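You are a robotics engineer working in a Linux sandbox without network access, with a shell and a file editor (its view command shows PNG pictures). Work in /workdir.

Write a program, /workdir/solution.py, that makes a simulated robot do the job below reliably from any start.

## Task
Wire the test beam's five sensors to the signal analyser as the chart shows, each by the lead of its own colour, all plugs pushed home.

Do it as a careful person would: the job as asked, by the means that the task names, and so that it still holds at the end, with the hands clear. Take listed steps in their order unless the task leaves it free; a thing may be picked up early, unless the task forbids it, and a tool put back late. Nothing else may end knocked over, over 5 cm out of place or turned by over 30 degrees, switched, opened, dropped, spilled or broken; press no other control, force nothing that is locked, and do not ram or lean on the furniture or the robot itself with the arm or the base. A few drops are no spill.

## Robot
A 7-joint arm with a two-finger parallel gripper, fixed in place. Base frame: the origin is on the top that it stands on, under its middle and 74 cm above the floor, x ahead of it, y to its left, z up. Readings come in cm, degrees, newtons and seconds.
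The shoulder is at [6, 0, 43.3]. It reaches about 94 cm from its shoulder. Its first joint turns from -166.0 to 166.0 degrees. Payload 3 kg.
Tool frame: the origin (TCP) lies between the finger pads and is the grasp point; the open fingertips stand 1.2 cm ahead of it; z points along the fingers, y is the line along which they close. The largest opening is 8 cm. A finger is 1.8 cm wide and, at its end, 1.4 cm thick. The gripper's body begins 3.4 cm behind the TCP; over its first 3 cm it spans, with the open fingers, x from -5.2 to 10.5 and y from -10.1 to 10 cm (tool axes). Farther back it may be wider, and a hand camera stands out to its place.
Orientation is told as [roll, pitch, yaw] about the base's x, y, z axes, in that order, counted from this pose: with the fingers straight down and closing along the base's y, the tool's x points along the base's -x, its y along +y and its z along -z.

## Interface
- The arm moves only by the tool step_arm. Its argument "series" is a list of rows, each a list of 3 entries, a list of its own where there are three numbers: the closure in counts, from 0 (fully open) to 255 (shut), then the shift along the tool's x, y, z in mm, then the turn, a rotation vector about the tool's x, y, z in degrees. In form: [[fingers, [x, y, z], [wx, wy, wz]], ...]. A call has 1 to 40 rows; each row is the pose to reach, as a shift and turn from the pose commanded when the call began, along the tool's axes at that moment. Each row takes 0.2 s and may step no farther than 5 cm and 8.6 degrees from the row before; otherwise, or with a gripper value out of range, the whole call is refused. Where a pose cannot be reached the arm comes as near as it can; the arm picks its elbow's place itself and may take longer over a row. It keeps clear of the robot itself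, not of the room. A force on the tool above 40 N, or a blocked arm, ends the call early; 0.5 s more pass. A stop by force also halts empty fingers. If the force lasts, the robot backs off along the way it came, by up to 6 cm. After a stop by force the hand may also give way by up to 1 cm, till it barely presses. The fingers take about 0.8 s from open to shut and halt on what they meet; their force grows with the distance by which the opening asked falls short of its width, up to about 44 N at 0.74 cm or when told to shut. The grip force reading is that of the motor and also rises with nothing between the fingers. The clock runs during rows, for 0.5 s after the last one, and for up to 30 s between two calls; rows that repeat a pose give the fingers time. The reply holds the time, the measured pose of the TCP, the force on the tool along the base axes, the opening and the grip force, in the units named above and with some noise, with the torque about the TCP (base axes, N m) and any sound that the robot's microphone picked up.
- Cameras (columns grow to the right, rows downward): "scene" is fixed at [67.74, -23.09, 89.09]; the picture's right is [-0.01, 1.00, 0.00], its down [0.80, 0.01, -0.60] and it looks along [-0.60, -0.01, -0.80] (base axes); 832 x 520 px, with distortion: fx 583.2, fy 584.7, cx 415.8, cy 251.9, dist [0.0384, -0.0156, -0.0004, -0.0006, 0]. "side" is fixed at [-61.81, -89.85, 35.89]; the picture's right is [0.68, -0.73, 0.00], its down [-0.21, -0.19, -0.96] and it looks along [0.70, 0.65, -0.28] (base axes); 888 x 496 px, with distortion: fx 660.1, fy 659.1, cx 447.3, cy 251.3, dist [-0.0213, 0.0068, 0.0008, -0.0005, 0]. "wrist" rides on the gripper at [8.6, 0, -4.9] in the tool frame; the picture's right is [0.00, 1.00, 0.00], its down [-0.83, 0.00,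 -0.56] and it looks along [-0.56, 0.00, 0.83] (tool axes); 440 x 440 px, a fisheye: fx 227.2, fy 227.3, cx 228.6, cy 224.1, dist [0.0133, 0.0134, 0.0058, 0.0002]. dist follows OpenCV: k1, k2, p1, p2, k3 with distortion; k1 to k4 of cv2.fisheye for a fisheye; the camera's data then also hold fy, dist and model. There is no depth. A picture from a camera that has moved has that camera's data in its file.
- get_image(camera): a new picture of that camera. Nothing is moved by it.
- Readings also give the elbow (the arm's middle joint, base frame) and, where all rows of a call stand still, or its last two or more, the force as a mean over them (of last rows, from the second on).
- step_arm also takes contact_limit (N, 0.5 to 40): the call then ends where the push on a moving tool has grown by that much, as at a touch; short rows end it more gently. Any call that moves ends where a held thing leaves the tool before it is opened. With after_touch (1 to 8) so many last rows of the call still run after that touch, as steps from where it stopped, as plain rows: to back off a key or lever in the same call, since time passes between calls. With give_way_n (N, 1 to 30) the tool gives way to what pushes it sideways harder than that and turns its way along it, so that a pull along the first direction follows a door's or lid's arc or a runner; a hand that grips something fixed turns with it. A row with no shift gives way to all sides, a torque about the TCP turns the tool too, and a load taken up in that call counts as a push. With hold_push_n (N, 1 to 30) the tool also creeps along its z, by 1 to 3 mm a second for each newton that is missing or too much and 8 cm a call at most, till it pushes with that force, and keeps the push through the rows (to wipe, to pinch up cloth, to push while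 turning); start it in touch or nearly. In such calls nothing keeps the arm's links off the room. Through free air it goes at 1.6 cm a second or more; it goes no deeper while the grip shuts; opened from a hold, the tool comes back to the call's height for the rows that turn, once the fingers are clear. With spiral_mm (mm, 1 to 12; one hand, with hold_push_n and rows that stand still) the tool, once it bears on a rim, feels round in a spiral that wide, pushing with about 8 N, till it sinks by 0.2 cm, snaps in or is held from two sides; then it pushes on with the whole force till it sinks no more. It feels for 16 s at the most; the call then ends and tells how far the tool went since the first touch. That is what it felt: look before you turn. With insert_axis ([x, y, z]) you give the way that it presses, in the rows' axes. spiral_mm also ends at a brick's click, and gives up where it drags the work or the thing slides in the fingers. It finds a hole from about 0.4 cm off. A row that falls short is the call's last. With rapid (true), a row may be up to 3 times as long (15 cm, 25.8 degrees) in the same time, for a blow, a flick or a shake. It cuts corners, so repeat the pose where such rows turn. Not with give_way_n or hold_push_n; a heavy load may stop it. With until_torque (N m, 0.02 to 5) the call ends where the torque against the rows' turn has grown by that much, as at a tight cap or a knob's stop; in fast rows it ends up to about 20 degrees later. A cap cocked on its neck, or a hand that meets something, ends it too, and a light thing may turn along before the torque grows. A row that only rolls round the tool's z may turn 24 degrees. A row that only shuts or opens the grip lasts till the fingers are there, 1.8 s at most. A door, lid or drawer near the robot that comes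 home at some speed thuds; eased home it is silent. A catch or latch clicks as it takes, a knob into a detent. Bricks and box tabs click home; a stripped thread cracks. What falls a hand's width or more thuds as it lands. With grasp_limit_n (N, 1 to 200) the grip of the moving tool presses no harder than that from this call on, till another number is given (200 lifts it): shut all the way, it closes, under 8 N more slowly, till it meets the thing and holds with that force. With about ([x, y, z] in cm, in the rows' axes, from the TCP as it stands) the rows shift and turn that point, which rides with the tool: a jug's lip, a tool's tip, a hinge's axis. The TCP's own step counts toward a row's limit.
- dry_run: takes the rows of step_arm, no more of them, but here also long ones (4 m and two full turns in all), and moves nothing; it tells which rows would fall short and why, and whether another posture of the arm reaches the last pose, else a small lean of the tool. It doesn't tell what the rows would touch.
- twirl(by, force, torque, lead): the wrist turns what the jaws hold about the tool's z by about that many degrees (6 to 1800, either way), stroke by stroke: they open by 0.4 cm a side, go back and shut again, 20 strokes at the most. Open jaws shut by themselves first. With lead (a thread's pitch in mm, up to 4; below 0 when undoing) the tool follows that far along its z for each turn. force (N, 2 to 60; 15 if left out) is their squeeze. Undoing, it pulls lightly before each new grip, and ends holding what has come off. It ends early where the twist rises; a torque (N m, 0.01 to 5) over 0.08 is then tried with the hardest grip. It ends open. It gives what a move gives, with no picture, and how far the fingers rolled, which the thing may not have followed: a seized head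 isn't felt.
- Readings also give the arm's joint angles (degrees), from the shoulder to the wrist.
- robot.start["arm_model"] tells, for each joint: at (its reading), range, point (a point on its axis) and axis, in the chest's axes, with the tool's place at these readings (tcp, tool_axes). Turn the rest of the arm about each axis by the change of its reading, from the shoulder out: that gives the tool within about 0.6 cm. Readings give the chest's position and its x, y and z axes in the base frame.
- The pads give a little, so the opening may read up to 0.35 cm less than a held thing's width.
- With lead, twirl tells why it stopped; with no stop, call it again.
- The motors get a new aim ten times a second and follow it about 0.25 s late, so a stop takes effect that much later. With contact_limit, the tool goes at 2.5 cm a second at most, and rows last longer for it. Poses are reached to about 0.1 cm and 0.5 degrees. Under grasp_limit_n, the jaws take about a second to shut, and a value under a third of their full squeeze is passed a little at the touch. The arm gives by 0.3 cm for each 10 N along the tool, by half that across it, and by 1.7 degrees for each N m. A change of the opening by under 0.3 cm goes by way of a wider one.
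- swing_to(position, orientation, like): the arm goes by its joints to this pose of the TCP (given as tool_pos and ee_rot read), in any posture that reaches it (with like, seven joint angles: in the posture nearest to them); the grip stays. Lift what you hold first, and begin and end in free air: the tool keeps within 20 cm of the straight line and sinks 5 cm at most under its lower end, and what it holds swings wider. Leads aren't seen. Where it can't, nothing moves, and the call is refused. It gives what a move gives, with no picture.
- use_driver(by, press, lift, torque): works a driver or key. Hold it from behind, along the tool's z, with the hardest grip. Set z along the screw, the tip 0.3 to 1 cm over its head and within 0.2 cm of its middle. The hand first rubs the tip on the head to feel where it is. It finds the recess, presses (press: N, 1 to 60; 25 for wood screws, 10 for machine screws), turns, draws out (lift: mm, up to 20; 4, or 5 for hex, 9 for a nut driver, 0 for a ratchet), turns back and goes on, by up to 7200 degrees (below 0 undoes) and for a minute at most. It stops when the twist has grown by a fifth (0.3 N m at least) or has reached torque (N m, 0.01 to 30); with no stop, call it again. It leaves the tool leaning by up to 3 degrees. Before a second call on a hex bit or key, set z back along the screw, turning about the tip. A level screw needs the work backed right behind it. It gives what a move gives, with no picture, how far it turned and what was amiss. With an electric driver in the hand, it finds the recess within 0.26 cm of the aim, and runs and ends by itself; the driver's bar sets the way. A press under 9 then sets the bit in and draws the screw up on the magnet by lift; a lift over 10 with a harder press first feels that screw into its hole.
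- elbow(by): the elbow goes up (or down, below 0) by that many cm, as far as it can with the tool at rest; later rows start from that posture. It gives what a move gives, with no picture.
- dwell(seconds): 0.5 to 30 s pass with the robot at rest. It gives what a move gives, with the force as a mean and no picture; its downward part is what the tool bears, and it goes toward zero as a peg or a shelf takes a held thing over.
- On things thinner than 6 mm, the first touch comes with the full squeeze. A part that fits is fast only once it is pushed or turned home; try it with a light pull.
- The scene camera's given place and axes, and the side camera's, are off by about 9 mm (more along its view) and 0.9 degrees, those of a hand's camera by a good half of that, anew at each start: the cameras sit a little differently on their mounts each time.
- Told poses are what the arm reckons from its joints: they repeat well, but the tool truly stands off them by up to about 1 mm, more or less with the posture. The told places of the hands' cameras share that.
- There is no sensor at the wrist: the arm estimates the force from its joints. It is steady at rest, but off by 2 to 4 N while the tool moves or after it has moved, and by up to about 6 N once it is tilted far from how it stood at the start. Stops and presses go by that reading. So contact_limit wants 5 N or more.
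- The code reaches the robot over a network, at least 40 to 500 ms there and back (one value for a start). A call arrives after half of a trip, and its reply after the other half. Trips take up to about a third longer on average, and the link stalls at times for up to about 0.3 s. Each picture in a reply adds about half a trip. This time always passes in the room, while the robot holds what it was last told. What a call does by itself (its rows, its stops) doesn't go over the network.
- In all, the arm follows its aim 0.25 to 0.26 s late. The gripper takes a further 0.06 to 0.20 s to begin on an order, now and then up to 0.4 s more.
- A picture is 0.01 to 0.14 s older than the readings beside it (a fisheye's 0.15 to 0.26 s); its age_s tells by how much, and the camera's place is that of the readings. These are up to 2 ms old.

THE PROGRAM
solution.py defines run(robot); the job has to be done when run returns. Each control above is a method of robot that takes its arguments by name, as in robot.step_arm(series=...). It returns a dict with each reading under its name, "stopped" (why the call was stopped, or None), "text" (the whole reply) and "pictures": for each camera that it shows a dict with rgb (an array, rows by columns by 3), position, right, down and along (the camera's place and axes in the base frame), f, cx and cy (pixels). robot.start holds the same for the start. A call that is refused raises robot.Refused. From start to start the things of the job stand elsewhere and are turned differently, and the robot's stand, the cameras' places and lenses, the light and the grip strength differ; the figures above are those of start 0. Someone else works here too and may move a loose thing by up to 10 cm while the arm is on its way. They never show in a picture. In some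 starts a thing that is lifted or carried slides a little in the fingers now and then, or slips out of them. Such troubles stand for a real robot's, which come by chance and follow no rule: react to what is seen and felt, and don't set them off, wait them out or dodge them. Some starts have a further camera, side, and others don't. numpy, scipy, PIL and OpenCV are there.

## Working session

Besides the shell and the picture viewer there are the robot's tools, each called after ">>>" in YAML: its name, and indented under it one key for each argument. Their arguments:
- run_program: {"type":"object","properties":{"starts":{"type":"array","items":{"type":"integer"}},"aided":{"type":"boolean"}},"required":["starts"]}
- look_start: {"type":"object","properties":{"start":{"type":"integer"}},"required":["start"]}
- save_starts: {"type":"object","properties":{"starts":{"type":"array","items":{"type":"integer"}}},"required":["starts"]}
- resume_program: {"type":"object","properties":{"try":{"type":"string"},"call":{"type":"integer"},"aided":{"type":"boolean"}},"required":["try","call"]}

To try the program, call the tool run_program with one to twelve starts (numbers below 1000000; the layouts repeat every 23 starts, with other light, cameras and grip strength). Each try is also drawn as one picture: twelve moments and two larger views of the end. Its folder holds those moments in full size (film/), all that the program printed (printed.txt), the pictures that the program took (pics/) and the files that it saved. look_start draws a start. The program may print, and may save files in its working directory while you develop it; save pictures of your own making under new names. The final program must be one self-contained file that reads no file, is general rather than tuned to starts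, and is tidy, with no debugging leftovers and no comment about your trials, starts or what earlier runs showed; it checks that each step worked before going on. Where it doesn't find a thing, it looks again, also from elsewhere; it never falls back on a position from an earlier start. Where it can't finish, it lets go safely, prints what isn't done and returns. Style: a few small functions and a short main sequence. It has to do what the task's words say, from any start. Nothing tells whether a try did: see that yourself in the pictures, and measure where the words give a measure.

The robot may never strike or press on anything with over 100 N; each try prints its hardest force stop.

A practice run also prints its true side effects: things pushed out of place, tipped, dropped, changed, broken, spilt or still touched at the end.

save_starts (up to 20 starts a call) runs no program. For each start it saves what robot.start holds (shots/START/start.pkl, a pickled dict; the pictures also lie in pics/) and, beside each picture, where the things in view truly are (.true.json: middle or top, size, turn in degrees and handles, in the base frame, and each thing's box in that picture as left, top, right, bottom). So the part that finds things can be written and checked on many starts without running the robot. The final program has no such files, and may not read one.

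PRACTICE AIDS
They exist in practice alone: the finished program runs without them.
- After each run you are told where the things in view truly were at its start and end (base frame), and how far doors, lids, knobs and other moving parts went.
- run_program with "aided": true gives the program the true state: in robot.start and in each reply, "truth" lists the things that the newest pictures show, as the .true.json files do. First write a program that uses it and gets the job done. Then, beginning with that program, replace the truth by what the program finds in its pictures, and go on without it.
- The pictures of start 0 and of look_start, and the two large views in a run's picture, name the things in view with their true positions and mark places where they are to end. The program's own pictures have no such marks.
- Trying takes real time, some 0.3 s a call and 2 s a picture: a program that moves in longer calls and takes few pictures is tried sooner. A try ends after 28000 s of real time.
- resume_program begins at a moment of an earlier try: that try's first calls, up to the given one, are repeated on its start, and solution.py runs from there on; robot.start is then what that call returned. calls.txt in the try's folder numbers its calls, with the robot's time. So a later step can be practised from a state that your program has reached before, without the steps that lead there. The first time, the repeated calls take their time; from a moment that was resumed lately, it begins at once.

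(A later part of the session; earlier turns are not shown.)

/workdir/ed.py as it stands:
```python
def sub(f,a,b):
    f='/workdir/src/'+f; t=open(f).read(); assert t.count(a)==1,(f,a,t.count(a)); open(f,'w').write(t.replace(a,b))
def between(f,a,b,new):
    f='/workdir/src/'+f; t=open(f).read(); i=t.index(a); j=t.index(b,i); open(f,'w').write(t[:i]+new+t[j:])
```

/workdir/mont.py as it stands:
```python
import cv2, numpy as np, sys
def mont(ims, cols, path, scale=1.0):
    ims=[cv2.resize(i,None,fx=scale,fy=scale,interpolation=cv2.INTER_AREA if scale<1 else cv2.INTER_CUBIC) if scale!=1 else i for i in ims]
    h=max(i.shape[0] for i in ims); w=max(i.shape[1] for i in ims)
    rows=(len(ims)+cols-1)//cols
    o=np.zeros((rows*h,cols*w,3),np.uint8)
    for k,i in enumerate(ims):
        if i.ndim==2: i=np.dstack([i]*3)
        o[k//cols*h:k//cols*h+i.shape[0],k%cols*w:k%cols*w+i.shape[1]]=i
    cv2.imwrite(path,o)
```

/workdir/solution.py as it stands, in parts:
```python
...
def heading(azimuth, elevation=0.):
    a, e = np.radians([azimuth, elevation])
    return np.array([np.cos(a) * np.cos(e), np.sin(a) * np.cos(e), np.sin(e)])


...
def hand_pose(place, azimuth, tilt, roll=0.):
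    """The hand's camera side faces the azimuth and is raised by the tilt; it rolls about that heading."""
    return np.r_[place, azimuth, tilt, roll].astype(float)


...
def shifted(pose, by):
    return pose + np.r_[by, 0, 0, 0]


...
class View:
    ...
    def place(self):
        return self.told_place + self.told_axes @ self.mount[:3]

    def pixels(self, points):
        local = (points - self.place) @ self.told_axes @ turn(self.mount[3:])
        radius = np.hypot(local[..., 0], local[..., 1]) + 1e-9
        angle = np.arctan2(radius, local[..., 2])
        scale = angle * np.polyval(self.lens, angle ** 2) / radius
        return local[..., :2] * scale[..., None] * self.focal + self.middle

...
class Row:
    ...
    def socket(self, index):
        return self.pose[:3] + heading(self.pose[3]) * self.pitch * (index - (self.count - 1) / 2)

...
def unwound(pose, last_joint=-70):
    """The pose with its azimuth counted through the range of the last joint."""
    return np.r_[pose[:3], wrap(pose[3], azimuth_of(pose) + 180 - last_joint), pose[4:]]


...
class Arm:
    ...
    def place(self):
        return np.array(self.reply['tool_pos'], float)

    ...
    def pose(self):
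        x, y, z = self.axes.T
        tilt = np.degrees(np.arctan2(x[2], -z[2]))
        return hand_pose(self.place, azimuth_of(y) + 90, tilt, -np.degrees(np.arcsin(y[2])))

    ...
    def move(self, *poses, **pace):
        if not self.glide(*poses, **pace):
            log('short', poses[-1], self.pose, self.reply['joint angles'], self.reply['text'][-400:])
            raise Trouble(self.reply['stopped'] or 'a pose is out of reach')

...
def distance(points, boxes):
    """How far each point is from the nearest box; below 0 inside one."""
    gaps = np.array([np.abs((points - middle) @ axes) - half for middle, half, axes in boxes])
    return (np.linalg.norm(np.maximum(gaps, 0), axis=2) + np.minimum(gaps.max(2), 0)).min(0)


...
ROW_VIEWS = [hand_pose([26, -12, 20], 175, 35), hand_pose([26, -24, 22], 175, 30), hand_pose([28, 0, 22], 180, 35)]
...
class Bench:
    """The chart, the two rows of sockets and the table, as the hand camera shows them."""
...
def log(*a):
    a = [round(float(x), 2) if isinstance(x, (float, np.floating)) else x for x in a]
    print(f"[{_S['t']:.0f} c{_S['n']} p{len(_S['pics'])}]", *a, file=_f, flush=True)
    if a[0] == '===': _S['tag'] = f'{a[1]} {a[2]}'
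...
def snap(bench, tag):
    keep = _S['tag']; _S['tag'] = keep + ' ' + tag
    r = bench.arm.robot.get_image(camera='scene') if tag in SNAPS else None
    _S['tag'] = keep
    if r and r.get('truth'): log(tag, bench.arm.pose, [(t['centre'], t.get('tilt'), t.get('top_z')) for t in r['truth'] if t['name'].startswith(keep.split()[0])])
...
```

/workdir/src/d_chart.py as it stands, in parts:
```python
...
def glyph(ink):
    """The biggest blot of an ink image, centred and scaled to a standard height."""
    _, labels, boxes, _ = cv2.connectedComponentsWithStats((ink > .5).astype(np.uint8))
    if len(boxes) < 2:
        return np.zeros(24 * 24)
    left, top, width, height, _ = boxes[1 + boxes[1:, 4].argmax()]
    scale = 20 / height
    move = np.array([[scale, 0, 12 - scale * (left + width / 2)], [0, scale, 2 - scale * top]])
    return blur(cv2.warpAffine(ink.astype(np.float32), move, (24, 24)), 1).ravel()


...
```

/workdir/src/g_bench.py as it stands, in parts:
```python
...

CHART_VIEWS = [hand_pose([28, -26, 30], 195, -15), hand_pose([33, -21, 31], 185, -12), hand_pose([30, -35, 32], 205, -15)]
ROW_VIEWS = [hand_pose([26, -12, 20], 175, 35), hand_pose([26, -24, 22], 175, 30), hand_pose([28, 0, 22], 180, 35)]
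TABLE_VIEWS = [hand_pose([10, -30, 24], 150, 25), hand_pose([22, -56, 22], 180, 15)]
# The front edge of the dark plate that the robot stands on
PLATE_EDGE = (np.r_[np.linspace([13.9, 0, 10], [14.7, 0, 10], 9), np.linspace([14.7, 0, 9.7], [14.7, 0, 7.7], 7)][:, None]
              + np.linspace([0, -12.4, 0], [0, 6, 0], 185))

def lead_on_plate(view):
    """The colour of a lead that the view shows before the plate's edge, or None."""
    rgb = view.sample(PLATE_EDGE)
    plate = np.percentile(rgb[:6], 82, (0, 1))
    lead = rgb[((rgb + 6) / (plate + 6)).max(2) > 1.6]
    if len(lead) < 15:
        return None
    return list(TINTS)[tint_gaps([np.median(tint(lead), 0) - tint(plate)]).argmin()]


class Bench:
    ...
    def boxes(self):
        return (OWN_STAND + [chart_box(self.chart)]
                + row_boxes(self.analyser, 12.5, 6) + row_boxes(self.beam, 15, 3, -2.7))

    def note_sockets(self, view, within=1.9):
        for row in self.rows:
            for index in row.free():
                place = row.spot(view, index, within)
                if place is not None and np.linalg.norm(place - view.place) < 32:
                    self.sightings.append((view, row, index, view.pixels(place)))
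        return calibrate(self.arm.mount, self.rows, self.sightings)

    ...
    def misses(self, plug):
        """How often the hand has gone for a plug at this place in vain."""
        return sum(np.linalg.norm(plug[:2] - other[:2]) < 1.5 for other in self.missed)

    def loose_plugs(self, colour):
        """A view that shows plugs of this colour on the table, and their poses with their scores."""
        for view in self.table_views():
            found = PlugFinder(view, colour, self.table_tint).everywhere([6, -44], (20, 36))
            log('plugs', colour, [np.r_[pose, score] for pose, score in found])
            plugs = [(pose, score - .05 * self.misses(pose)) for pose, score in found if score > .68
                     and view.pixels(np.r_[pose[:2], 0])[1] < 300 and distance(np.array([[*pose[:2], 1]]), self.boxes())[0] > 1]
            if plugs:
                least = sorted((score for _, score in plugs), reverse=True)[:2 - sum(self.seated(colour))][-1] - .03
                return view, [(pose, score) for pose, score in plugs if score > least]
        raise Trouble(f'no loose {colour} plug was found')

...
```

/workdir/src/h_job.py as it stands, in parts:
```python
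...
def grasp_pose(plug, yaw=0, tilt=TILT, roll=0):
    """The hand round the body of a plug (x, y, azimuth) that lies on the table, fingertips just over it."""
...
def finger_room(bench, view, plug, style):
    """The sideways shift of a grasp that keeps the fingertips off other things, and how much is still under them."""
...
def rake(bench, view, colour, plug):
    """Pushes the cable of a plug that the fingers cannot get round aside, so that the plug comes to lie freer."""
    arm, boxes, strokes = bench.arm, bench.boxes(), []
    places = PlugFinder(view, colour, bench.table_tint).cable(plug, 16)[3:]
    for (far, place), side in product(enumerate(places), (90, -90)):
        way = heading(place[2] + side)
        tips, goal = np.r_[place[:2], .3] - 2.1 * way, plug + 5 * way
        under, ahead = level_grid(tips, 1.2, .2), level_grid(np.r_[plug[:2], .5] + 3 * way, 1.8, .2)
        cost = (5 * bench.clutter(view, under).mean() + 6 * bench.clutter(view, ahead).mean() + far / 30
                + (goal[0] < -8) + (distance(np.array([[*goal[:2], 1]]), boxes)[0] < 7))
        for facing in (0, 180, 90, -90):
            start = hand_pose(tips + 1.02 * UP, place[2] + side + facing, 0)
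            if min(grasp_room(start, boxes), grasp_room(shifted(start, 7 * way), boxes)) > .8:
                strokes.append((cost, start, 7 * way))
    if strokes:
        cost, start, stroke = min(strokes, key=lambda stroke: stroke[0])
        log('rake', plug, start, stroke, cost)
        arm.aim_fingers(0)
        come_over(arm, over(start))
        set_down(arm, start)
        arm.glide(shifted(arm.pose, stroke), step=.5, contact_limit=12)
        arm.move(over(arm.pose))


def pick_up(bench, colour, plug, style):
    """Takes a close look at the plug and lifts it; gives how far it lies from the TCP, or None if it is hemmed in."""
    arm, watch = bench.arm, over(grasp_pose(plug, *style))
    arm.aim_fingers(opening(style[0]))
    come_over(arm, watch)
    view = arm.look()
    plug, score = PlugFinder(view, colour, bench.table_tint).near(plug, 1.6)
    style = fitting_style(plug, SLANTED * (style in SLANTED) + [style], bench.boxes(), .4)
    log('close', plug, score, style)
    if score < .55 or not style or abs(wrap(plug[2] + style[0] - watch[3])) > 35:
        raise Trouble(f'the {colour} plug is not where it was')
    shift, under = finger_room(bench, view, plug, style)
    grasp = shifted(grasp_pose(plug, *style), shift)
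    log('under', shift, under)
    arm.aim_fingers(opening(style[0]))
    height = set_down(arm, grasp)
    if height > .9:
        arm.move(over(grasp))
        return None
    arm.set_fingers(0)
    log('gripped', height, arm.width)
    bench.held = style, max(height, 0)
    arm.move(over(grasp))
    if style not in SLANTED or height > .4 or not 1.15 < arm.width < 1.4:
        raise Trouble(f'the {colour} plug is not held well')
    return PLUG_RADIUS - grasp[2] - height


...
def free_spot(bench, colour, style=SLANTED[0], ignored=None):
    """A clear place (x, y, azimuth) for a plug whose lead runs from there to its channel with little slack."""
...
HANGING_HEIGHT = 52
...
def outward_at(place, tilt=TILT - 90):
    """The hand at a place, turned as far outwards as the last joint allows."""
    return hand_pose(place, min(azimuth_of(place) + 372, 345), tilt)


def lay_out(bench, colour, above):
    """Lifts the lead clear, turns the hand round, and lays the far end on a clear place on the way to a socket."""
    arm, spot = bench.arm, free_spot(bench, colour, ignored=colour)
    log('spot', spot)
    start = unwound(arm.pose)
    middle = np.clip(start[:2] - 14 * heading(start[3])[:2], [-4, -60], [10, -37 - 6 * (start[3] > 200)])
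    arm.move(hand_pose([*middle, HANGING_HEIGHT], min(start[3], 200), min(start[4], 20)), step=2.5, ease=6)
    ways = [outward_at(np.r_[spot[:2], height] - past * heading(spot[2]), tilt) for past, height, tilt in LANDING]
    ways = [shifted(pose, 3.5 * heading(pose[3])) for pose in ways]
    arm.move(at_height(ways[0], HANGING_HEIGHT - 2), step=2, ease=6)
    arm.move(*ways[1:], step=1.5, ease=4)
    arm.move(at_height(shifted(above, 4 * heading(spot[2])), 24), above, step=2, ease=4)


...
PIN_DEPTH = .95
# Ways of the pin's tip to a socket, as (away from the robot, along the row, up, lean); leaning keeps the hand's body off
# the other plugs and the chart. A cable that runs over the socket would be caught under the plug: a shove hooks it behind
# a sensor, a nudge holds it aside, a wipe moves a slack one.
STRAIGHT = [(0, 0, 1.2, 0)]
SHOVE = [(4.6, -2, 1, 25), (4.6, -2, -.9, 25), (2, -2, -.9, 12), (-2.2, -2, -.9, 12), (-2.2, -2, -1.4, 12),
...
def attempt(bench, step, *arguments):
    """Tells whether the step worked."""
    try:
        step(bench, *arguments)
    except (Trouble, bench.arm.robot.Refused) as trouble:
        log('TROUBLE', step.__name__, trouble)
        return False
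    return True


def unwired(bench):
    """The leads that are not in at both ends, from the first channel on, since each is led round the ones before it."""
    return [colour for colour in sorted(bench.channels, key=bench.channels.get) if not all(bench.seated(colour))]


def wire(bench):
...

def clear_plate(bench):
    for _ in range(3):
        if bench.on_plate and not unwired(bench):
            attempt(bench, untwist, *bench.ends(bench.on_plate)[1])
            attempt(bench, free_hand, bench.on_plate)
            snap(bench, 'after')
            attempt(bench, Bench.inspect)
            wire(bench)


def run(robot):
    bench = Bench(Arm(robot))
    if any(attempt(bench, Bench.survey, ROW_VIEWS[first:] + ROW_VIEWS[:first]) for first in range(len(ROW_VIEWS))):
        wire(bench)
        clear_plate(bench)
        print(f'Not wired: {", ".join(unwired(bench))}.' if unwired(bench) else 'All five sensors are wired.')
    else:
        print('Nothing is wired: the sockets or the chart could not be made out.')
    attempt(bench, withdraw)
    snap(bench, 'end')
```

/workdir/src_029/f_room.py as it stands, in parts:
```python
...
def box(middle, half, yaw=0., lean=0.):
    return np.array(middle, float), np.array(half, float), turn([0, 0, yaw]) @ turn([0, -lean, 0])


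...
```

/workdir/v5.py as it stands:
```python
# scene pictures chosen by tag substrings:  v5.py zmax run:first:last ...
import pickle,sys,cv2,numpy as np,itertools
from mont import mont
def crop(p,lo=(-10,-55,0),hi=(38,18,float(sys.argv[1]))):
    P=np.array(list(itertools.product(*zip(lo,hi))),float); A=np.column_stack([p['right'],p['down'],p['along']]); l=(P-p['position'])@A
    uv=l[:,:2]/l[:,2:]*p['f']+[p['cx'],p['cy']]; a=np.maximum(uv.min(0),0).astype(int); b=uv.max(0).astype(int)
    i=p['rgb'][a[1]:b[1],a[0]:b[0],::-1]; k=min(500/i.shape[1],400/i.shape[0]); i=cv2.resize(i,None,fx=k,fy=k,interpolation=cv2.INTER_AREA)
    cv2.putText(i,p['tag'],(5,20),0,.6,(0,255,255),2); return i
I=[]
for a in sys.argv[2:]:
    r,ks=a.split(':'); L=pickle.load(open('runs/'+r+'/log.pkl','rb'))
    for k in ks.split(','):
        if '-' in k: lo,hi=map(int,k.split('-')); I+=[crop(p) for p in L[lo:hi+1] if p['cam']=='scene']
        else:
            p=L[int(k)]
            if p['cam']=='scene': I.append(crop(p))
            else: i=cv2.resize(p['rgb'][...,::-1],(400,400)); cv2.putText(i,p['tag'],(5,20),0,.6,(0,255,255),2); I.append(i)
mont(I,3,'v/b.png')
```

>>> run_program:
  starts: [178,201,224,247,270,293]
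  aided: true

```text
start 178: the program ran to its end; ended at 118 s after 46 calls; force stops 0; side effects: none; picture: runs/035_start178/film.png
truly, at the start (base frame, cm): red lead middle [-6.6, -36.8, 0.4]; red plug middle [-8.8, -23.9, 0.7], turned 0.0 degrees; red plug middle [-4.8, -23.9, 0.7], turned 0.0 degrees; yellow lead middle [9.3, -66.3, 0.5]; yellow plug middle [-3.6, -67.7, 0.7], turned -90.0 degrees; yellow plug middle [-3.6, -63.7, 0.7], turned -90.0 degrees; green lead middle [-8.4, -29.4, 0.2]; green plug middle [-3.9, -17.1, 0.7], turned -28.0 degrees; green plug middle [-0.5, -18.9, 0.7], turned -28.0 degrees; blue lead middle [18.8, -64.8, 0.3]; blue plug middle [6.6, -60.0, 0.7], turned -120.0 degrees; blue plug middle [8.6, -56.7, 0.7], turned 60.0 degrees; white lead middle [6.6, -37.8, 0.3]; white plug middle [4.7, -24.9, 0.7], turned 180.0 degrees; white plug middle [8.6, -24.9, 0.7], turned 0.0 degrees; signal analyser middle [22.1, -31.2, 2.6], turned -93.0 degrees
truly, at the end (base frame, cm): red lead middle [-5.2, -40.9, 0.3]; red plug middle [-9.0, -24.3, 0.7], turned 10.0 degrees; red plug middle [3.5, -33.2, 0.7], turned -11.0 degrees; yellow lead middle [9.3, -66.3, 0.5]; yellow plug middle [-3.6, -67.7, 0.7], turned -90.0 degrees; yellow plug middle [-3.6, -63.7, 0.7], turned -90.0 degrees; green lead middle [10.2, -28.6, 3.2]; green plug middle [22.6, -21.2, 6.5], turned 174.0 degrees; green plug middle [2.2, -48.0, 0.7], turned -26.0 degrees; blue lead middle [18.8, -64.8, 0.3]; blue plug middle [6.6, -60.0, 0.7], turned -120.0 degrees; blue plug middle [8.6, -56.7, 0.7], turned 60.0 degrees; white lead middle [6.1, -37.4, 0.3]; white plug middle [4.1, -24.6, 0.7], turned -171.0 degrees; white plug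 middle [5.6, -24.8, 0.7], turned 6.0 degrees; signal analyser middle [22.1, -31.2, 2.6], turned -93.0 degrees

start 201: the program ran to its end; ended at 108 s after 46 calls; force stops 0; side effects: none; picture: runs/035_start201/film.png
truly, at the start (base frame, cm): red lead middle [-6.6, -36.8, 0.4]; red plug middle [-8.9, -23.9, 0.7], turned 0.0 degrees; red plug middle [-4.8, -23.9, 0.7], turned 0.0 degrees; yellow lead middle [9.3, -66.3, 0.5]; yellow plug middle [-3.6, -67.7, 0.7], turned -90.0 degrees; yellow plug middle [-3.6, -63.7, 0.7], turned -90.0 degrees; green lead middle [-8.4, -29.4, 0.2]; green plug middle [-4.0, -17.1, 0.7], turned -28.0 degrees; green plug middle [-0.5, -18.9, 0.7], turned -28.0 degrees; blue lead middle [18.7, -64.8, 0.3]; blue plug middle [6.6, -60.0, 0.7], turned -120.0 degrees; blue plug middle [8.6, -56.7, 0.7], turned 60.0 degrees; white lead middle [6.6, -37.8, 0.3]; white plug middle [4.7, -24.9, 0.7], turned 180.0 degrees; white plug middle [8.6, -24.9, 0.7], turned 0.0 degrees; channel chart middle [46.9, -19.5, 13.3], turned -89.0 degrees
truly, at the end (base frame, cm): red lead middle [-5.5, -40.2, 0.3]; red plug middle [-9.9, -24.1, 0.7], turned -178.0 degrees; red plug middle [3.5, -31.6, 0.7], turned -13.0 degrees; yellow lead middle [9.3, -66.3, 0.5]; yellow plug middle [-3.6, -67.7, 0.7], turned -90.0 degrees; yellow plug middle [-3.6, -63.7, 0.7], turned -90.0 degrees; green lead middle [10.0, -28.4, 3.3]; green plug middle [22.7, -21.3, 6.5], turned 177.0 degrees; green plug middle [1.0, -47.3, 0.7], turned -28.0 degrees; blue lead middle [18.7, -64.8, 0.3]; blue plug middle [6.6, -60.0, 0.7], turned -120.0 degrees; blue plug middle [8.6, -56.7, 0.7], turned 60.0 degrees; white lead middle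 [6.0, -37.6, 0.3]; white plug middle [4.0, -25.0, 0.7], turned 8.0 degrees; white plug middle [5.4, -24.8, 0.7], turned 6.0 degrees; signal analyser middle [22.1, -31.2, 2.6], turned -93.0 degrees

start 224: the program ran to its end; ended at 114 s after 45 calls; force stops 0; side effects: none; picture: runs/035_start224/film.png
truly, at the start (base frame, cm): red lead middle [-6.6, -36.8, 0.4]; red plug middle [-8.9, -23.9, 0.7], turned 0.0 degrees; red plug middle [-4.8, -23.9, 0.7], turned 0.0 degrees; yellow lead middle [9.3, -66.3, 0.5]; yellow plug middle [-3.6, -67.7, 0.7], turned -90.0 degrees; yellow plug middle [-3.6, -63.7, 0.7], turned -90.0 degrees; green lead middle [-8.4, -29.4, 0.2]; green plug middle [-4.0, -17.1, 0.7], turned -28.0 degrees; green plug middle [-0.5, -18.9, 0.7], turned -28.0 degrees; blue lead middle [18.7, -64.8, 0.3]; blue plug middle [6.6, -60.0, 0.7], turned -120.0 degrees; blue plug middle [8.6, -56.7, 0.7], turned 60.0 degrees; white lead middle [6.6, -37.8, 0.3]; white plug middle [4.7, -24.9, 0.7], turned 180.0 degrees; white plug middle [8.6, -24.9, 0.7], turned 0.0 degrees; channel chart middle [46.9, -19.5, 13.3], turned -89.0 degrees
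truly, at the end (base frame, cm): red lead middle [-8.2, -40.5, 0.2]; red plug middle [-10.2, -24.3, 0.7], turned 2.0 degrees; red plug middle [2.9, -33.5, 0.7], turned -29.0 degrees; yellow lead middle [9.3, -66.3, 0.5]; yellow plug middle [-3.6, -67.7, 0.7], turned -90.0 degrees; yellow plug middle [-3.6, -63.7, 0.7], turned -90.0 degrees; green lead middle [11.9, -32.4, 3.3]; green plug middle [22.6, -21.2, 6.5], turned 178.0 degrees; green plug middle [4.8, -53.2, 0.7], turned -21.0 degrees; blue lead middle [18.7, -64.8, 0.3]; blue plug middle [6.6, -60.0, 0.7], turned -120.0 degrees; blue plug middle [8.6, -56.7, 0.7], turned 60.0 degrees; white lead middle [6.7, -37.8, 0.3]; white plug middle [4.7, -25.0, 0.7], turned 23.0 degrees; white plug middle [8.8, -24.9, 0.7], turned 2.0 degrees; signal analyser middle [22.1, -31.2, 2.6], turned -93.0 degrees

start 247: the program ran to its end; ended at 120 s after 46 calls; force stops 0; side effects: none; picture: runs/035_start247/film.png
truly, at the start (base frame, cm): red lead middle [-6.6, -36.8, 0.4]; red plug middle [-8.9, -23.9, 0.7], turned 0.0 degrees; red plug middle [-4.8, -23.9, 0.7], turned 0.0 degrees; yellow lead middle [9.3, -66.3, 0.5]; yellow plug middle [-3.6, -67.7, 0.7], turned -90.0 degrees; yellow plug middle [-3.6, -63.7, 0.7], turned -90.0 degrees; green lead middle [-8.4, -29.4, 0.2]; green plug middle [-4.0, -17.1, 0.7], turned -28.0 degrees; green plug middle [-0.5, -18.9, 0.7], turned -28.0 degrees; blue lead middle [18.7, -64.8, 0.3]; blue plug middle [6.6, -60.0, 0.7], turned -120.0 degrees; blue plug middle [8.6, -56.7, 0.7], turned 60.0 degrees; white lead middle [6.6, -37.8, 0.3]; white plug middle [4.7, -24.9, 0.7], turned 180.0 degrees; white plug middle [8.6, -24.9, 0.7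], turned 0.0 degrees; signal analyser middle [22.1, -31.2, 2.6], turned -93.0 degrees
truly, at the end (base frame, cm): red lead middle [-5.8, -38.5, 0.3]; red plug middle [-9.5, -24.4, 0.7], turned 6.0 degrees; red plug middle [3.3, -27.5, 0.7], turned -28.0 degrees; yellow lead middle [9.3, -66.3, 0.5]; yellow plug middle [-3.6, -67.7, 0.7], turned -90.0 degrees; yellow plug middle [-3.6, -63.7, 0.7], turned -90.0 degrees; green lead middle [10.4, -28.8, 3.3]; green plug middle [22.7, -21.3, 6.5], turned -178.0 degrees; green plug middle [1.9, -48.1, 0.7], turned -28.0 degrees; blue lead middle [18.7, -64.8, 0.3]; blue plug middle [6.6, -60.0, 0.7], turned -120.0 degrees; blue plug middle [8.6, -56.7, 0.7], turned 60.0 degrees; white lead middle [6.2, -37.2, 0.3]; white plug middle [4.9, -24.0, 0.7], turned -2.0 degrees; white plug middle [6.3, -25.0, 0.7], turned 0.0 degrees; signal analyser middle [22.1, -31.2, 2.6], turned -93.0 degrees

start 270: the program ran to its end; ended at 107 s after 45 calls; force stops 0; side effects: none; picture: runs/035_start270/film.png
truly, at the start (base frame, cm): red lead middle [-6.6, -36.8, 0.4]; red plug middle [-8.9, -23.9, 0.7], turned 0.0 degrees; red plug middle [-4.8, -23.9, 0.7], turned 0.0 degrees; yellow lead middle [9.3, -66.3, 0.5]; yellow plug middle [-3.6, -67.7, 0.7], turned -90.0 degrees; yellow plug middle [-3.6, -63.7, 0.7], turned -90.0 degrees; green lead middle [-8.4, -29.4, 0.2]; green plug middle [-4.0, -17.1, 0.7], turned -28.0 degrees; green plug middle [-0.5, -18.9, 0.7], turned -28.0 degrees; blue lead middle [18.7, -64.8, 0.3]; blue plug middle [6.6, -60.0, 0.7], turned -120.0 degrees; blue plug middle [8.6, -56.7, 0.7], turned 60.0 degrees; white lead middle [6.6, -37.8, 0.3]; white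 plug middle [4.7, -24.9, 0.7], turned 180.0 degrees; white plug middle [8.6, -24.9, 0.7], turned 0.0 degrees; channel chart middle [46.9, -19.5, 13.3], turned -89.0 degrees
truly, at the end (base frame, cm): red lead middle [-6.7, -39.7, 0.3]; red plug middle [-9.6, -24.1, 0.7], turned 5.0 degrees; red plug middle [3.5, -31.2, 0.7], turned -28.0 degrees; yellow lead middle [9.3, -66.3, 0.5]; yellow plug middle [-3.6, -67.7, 0.7], turned -90.0 degrees; yellow plug middle [-3.6, -63.7, 0.7], turned -90.0 degrees; green lead middle [11.1, -28.7, 3.7]; green plug middle [22.6, -21.3, 6.5], turned -174.0 degrees; green plug middle [3.5, -48.0, 0.7], turned -23.0 degrees; blue lead middle [18.7, -64.8, 0.3]; blue plug middle [6.6, -60.0, 0.7], turned -120.0 degrees; blue plug middle [8.6, -56.7, 0.7], turned 60.0 degrees; white lead middle [6.7, -37.9, 0.3]; white plug middle [4.8, -25.2, 0.7], turned -176.0 degrees; white plug middle [7.8, -25.0, 0.7], turned 8.0 degrees; signal analyser middle [22.1, -31.2, 2.6], turned -93.0 degrees

start 293: the program ran to its end; ended at 114 s after 46 calls; force stops 0; side effects: none; picture: runs/035_start293/film.png
truly, at the start (base frame, cm): red lead middle [-6.6, -36.8, 0.4]; red plug middle [-8.9, -23.9, 0.7], turned 0.0 degrees; red plug middle [-4.8, -23.9, 0.7], turned 0.0 degrees; yellow lead middle [9.3, -66.3, 0.5]; yellow plug middle [-3.6, -67.7, 0.7], turned -90.0 degrees; yellow plug middle [-3.6, -63.7, 0.7], turned -90.0 degrees; green lead middle [-8.4, -29.4, 0.2]; green plug middle [-4.0, -17.1, 0.7], turned -28.0 degrees; green plug middle [-0.5, -18.9, 0.7], turned -28.0 degrees; blue lead middle [18.7, -64.8, 0.3]; blue plug middle [6.6, -60.0, 0.7], turned -120.0 degrees; blue plug middle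 [8.6, -56.7, 0.7], turned 60.0 degrees; white lead middle [6.6, -37.8, 0.3]; white plug middle [4.7, -24.9, 0.7], turned 180.0 degrees; white plug middle [8.6, -24.9, 0.7], turned 0.0 degrees; signal analyser middle [22.1, -31.2, 2.6], turned -93.0 degrees
truly, at the end (base frame, cm): red lead middle [-4.5, -40.1, 0.3]; red plug middle [-9.0, -24.5, 0.7], turned 14.0 degrees; red plug middle [0.0, -30.7, 0.7], turned -172.0 degrees; yellow lead middle [9.3, -66.3, 0.5]; yellow plug middle [-3.6, -67.7, 0.7], turned -90.0 degrees; yellow plug middle [-3.6, -63.7, 0.7], turned -90.0 degrees; green lead middle [10.8, -29.6, 3.4]; green plug middle [22.6, -21.3, 6.5], turned -169.0 degrees; green plug middle [2.6, -49.1, 0.7], turned -28.0 degrees; blue lead middle [18.7, -64.8, 0.3]; blue plug middle [6.6, -60.0, 0.7], turned -120.0 degrees; blue plug middle [8.6, -56.7, 0.7], turned 60.0 degrees; white lead middle [6.4, -37.8, 0.3]; white plug middle [4.7, -24.9, 0.7], turned 180.0 degrees; white plug middle [6.7, -25.2, 0.7], turned 7.0 degrees; signal analyser middle [22.1, -31.2, 2.6], turned -93.0 degrees
```

```bash
cd /workdir && grep -H VAR runs/035_*/log.txt | cut -c10-60; python v5.py 6 035_start178:9 035_start201:9 035_start224:9 035_start247:9 035_start270:9 035_start293:9; grep -c TROUBLE runs/035_*/log.txt | cut -c10-
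```

```text
start178/log.txt:[0 c0 p0] VAR 7
start201/log.txt:[0 c0 p0] VAR 7
start224/log.txt:[0 c0 p0] VAR 2
start247/log.txt:[0 c0 p0] VAR 7
start270/log.txt:[0 c0 p0] VAR 7
start293/log.txt:[0 c0 p0] VAR 7
start178/log.txt:0
start201/log.txt:0
start224/log.txt:0
start247/log.txt:0
start270/log.txt:0
start293/log.txt:0
```

View /workdir/v/b.png

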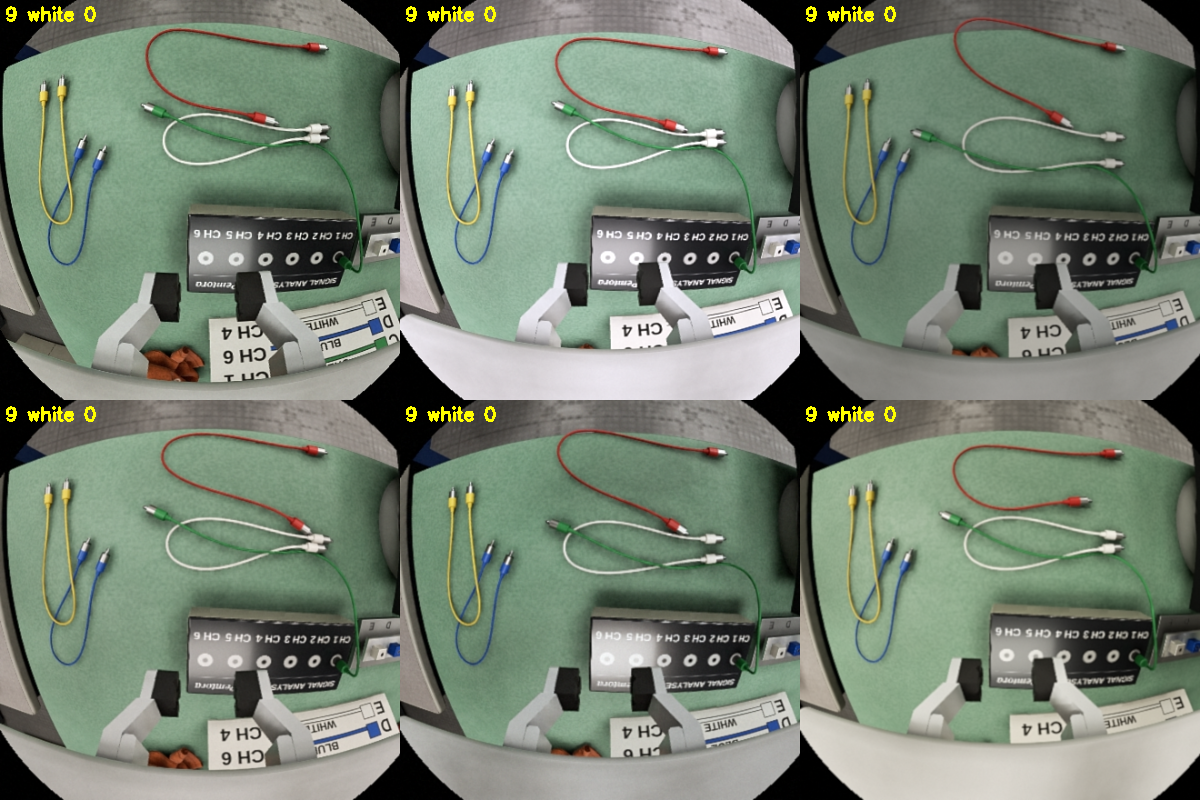

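```bash
cd /workdir && python - <<'E'
from ed import *
between('h_job.py','def lay_out(','    ways = [outward_at(','''def lift(arm):
    """Lifts a lead clear; one that trails towards the table's edge is drawn inwards, lest it tips another over it."""
    start = unwound(arm.pose)
    least, most = [7 if start[3] < 78 else -4, -60], [10, -43 if start[3] > 200 else -37]
    middle = np.clip(start[:2] - 14 * heading(start[3])[:2], least, most)
    arm.move(hand_pose([*middle, HANGING_HEIGHT], min(start[3], 200), min(start[4], 20)), step=2.5, ease=6)


def lay_out(bench, colour, above):
    """Turns the hand round with the lead hanging, and lays the far end on a clear place on the way to a socket."""
    arm, spot = bench.arm, free_spot(bench, colour, ignored=colour)
    log('spot', spot)
    lift(arm)
''')
sub('h_job.py','''        cost, start, stroke = min(strokes, key=lambda stroke: stroke[0])
        log('rake', plug, start, stroke, cost)''','''        _, start, stroke = min(strokes, key=lambda stroke: stroke[0])
        log('rake', plug, start, stroke)''')
sub('h_job.py','''    shift, under = finger_room(bench, view, plug, style)
    grasp = shifted(grasp_pose(plug, *style), shift)
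    log('under', shift, under)
''','''    grasp = shifted(grasp_pose(plug, *style), finger_room(bench, view, plug, style)[0])
''')
sub('h_job.py','''        log('TROUBLE', step.__name__, trouble)
''','''        log('TROUBLE', step.__name__, trouble)
        print(f'A step did not work: {trouble}.')
''')
sub('h_job.py','''def clear_plate(bench):
''','''def clear_plate(bench):
    """Leaves no lead lying against the robot."""
''')
between('h_job.py','def run(robot):','    snap(bench, \'end\')','''def report(bench):
    if bench.on_plate:
        print(f'The {bench.on_plate} lead may still touch the robot.')
    print(f'Not wired: {", ".join(unwired(bench))}.' if unwired(bench) else 'All five sensors are wired.')


def run(robot):
    bench = Bench(Arm(robot))
    if any(attempt(bench, Bench.survey, ROW_VIEWS[first:] + ROW_VIEWS[:first]) for first in range(len(ROW_VIEWS))):
        wire(bench)
        clear_plate(bench)
        report(bench)
    else:
        print('Nothing is wired: the sockets or the chart could not be made out.')
    attempt(bench, withdraw)
''')
E
cat > fin.py <<'E'
# final build: the sources without the development hooks
import glob,re,ast
t=''.join(open(f).read() for f in sorted(glob.glob('src/[a-y]_*.py')))
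t=''.join(l for l in t.splitlines(True) if not re.match(r'\s*(log|snap)\(',l))
ast.parse(t); assert not re.search(r'(?<![\w.])(log|snap)\((?!red|blue)',t)
open('solution.py','w').write(t); print(len(t.splitlines()),'lines; longest',max(map(len,t.splitlines())))
E
python fin.py; python -m pyflakes solution.py 2>&1 | head; awk 'length>120{print NR": "length}' solution.py | tr '\n' ' '; cp -r src src_036
```

```text
1271 lines; longest 128
python3.13: No module named pyflakes
609: 121 635: 122 639: 122 756: 128 1032: 121 1033: 122 
```

```bash
cd /workdir && python - <<'E'
from ed import *
sub('g_bench.py','''CHART_VIEWS = [hand_pose([28, -26, 30], 195, -15), hand_pose([33, -21, 31], 185, -12), hand_pose([30, -35, 32], 205, -15)]''','''CHART_VIEWS = [hand_pose([28, -26, 30], 195, -15), hand_pose([33, -21, 31], 185, -12),
               hand_pose([30, -35, 32], 205, -15)]''')
between('g_bench.py','PLATE_EDGE = ','def lead_on_plate','''PLATE_PROFILE = np.r_[np.linspace([13.9, 0, 10], [14.7, 0, 10], 9), np.linspace([14.7, 0, 9.7], [14.7, 0, 7.7], 7)]
PLATE_EDGE = PLATE_PROFILE[:, None] + np.linspace([0, -12.4, 0], [0, 6, 0], 185)


''')
sub('g_bench.py','''            plugs = [(pose, score - .05 * self.misses(pose)) for pose, score in found if score > .68
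                     and view.pixels(np.r_[pose[:2], 0])[1] < 300 and distance(np.array([[*pose[:2], 1]]), self.boxes())[0] > 1]''','''            plugs = [(pose, score - .05 * self.misses(pose)) for pose, score in found
                     if score > .68 and view.pixels(np.r_[pose[:2], 0])[1] < 300 and self.room_at(pose) > 1]''')
sub('g_bench.py','''    def note_sockets(''','''    def room_at(self, place):
        """How far a place on the table is from all that stands there."""
        return distance(np.array([[*place[:2], 1]]), self.boxes())[0]

    def note_sockets(''')
sub('h_job.py','''(distance(np.array([[*goal[:2], 1]]), boxes)[0] < 7))''','''(bench.room_at(goal) < 7))''')
between('h_job.py','# Ways of the pin','STRAIGHT =','''# Ways of the pin's tip to a socket, as (away from the robot, along the row, up, lean); leaning keeps the hand's body
# off the other plugs and the chart. A cable that runs over the socket would be caught under the plug: a shove hooks it
# behind a sensor, a nudge holds it aside, a wipe moves a slack one.
''')
E
python fin.py;  awk 'length>120{print NR": "$0}' solution.py; python - <<'E'
import ast,re
t=open('/workdir/solution.py').read(); T=ast.parse(t)
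names=[n.name for n in ast.walk(T) if isinstance(n,(ast.FunctionDef,ast.ClassDef))]+[x.id for n in T.body if isinstance(n,ast.Assign) for tg in n.targets for x in ast.walk(tg) if isinstance(x,ast.Name)]+[a.name for n in T.body if isinstance(n,ast.ImportFrom) for a in n.names]
print('unused',[n for n in names if len(re.findall(r'\b'+n+r'\b',t))<2])
for f in ast.walk(T):
    if isinstance(f,ast.FunctionDef):
        st={n.id for n in ast.walk(f) if isinstance(n,ast.Name) and isinstance(n.ctx,ast.Store)}|{a.arg for a in f.args.args}; ld={n.id for n in ast.walk(f) if isinstance(n,ast.Name) and isinstance(n.ctx,ast.Load)}
        if st-ld-{'_','self'}: print(f.name,st-ld-{'_','self'})
E
```

```text
1276 lines; longest 121
609: OWN_STAND = [box([-1.75, 3.4, 8.5], [16.75, 17.1, 1.5]), box([0, 0, 3.5], [9.5, 9.5, 3.5]), box([2, 0, 25], [11, 9, 15])]
unused []
glyph {'labels'}
```

```bash
cd /workdir && python - <<'E'
from ed import *
sub('f_room.py','''box([0, 0, 3.5], [9.5, 9.5, 3.5]), box([2, 0, 25], [11, 9, 15])]''','''box([0, 0, 3.5], [9.5, 9.5, 3.5]),
             box([2, 0, 25], [11, 9, 15])]''')
sub('d_chart.py','_, labels, boxes, _ =','_, _, boxes, _ =')
E
python fin.py; rm -rf src_036; cp -r src src_036; cp solution.py final_036.py; python -c "
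print([ (s,s%23) for s in range(2001,2025)])"
```

```text
1277 lines; longest 120
[(2001, 0), (2002, 1), (2003, 2), (2004, 3), (2005, 4), (2006, 5), (2007, 6), (2008, 7), (2009, 8), (2010, 9), (2011, 10), (2012, 11), (2013, 12), (2014, 13), (2015, 14), (2016, 15), (2017, 16), (2018, 17), (2019, 18), (2020, 19), (2021, 20), (2022, 21), (2023, 22), (2024, 0)]
```

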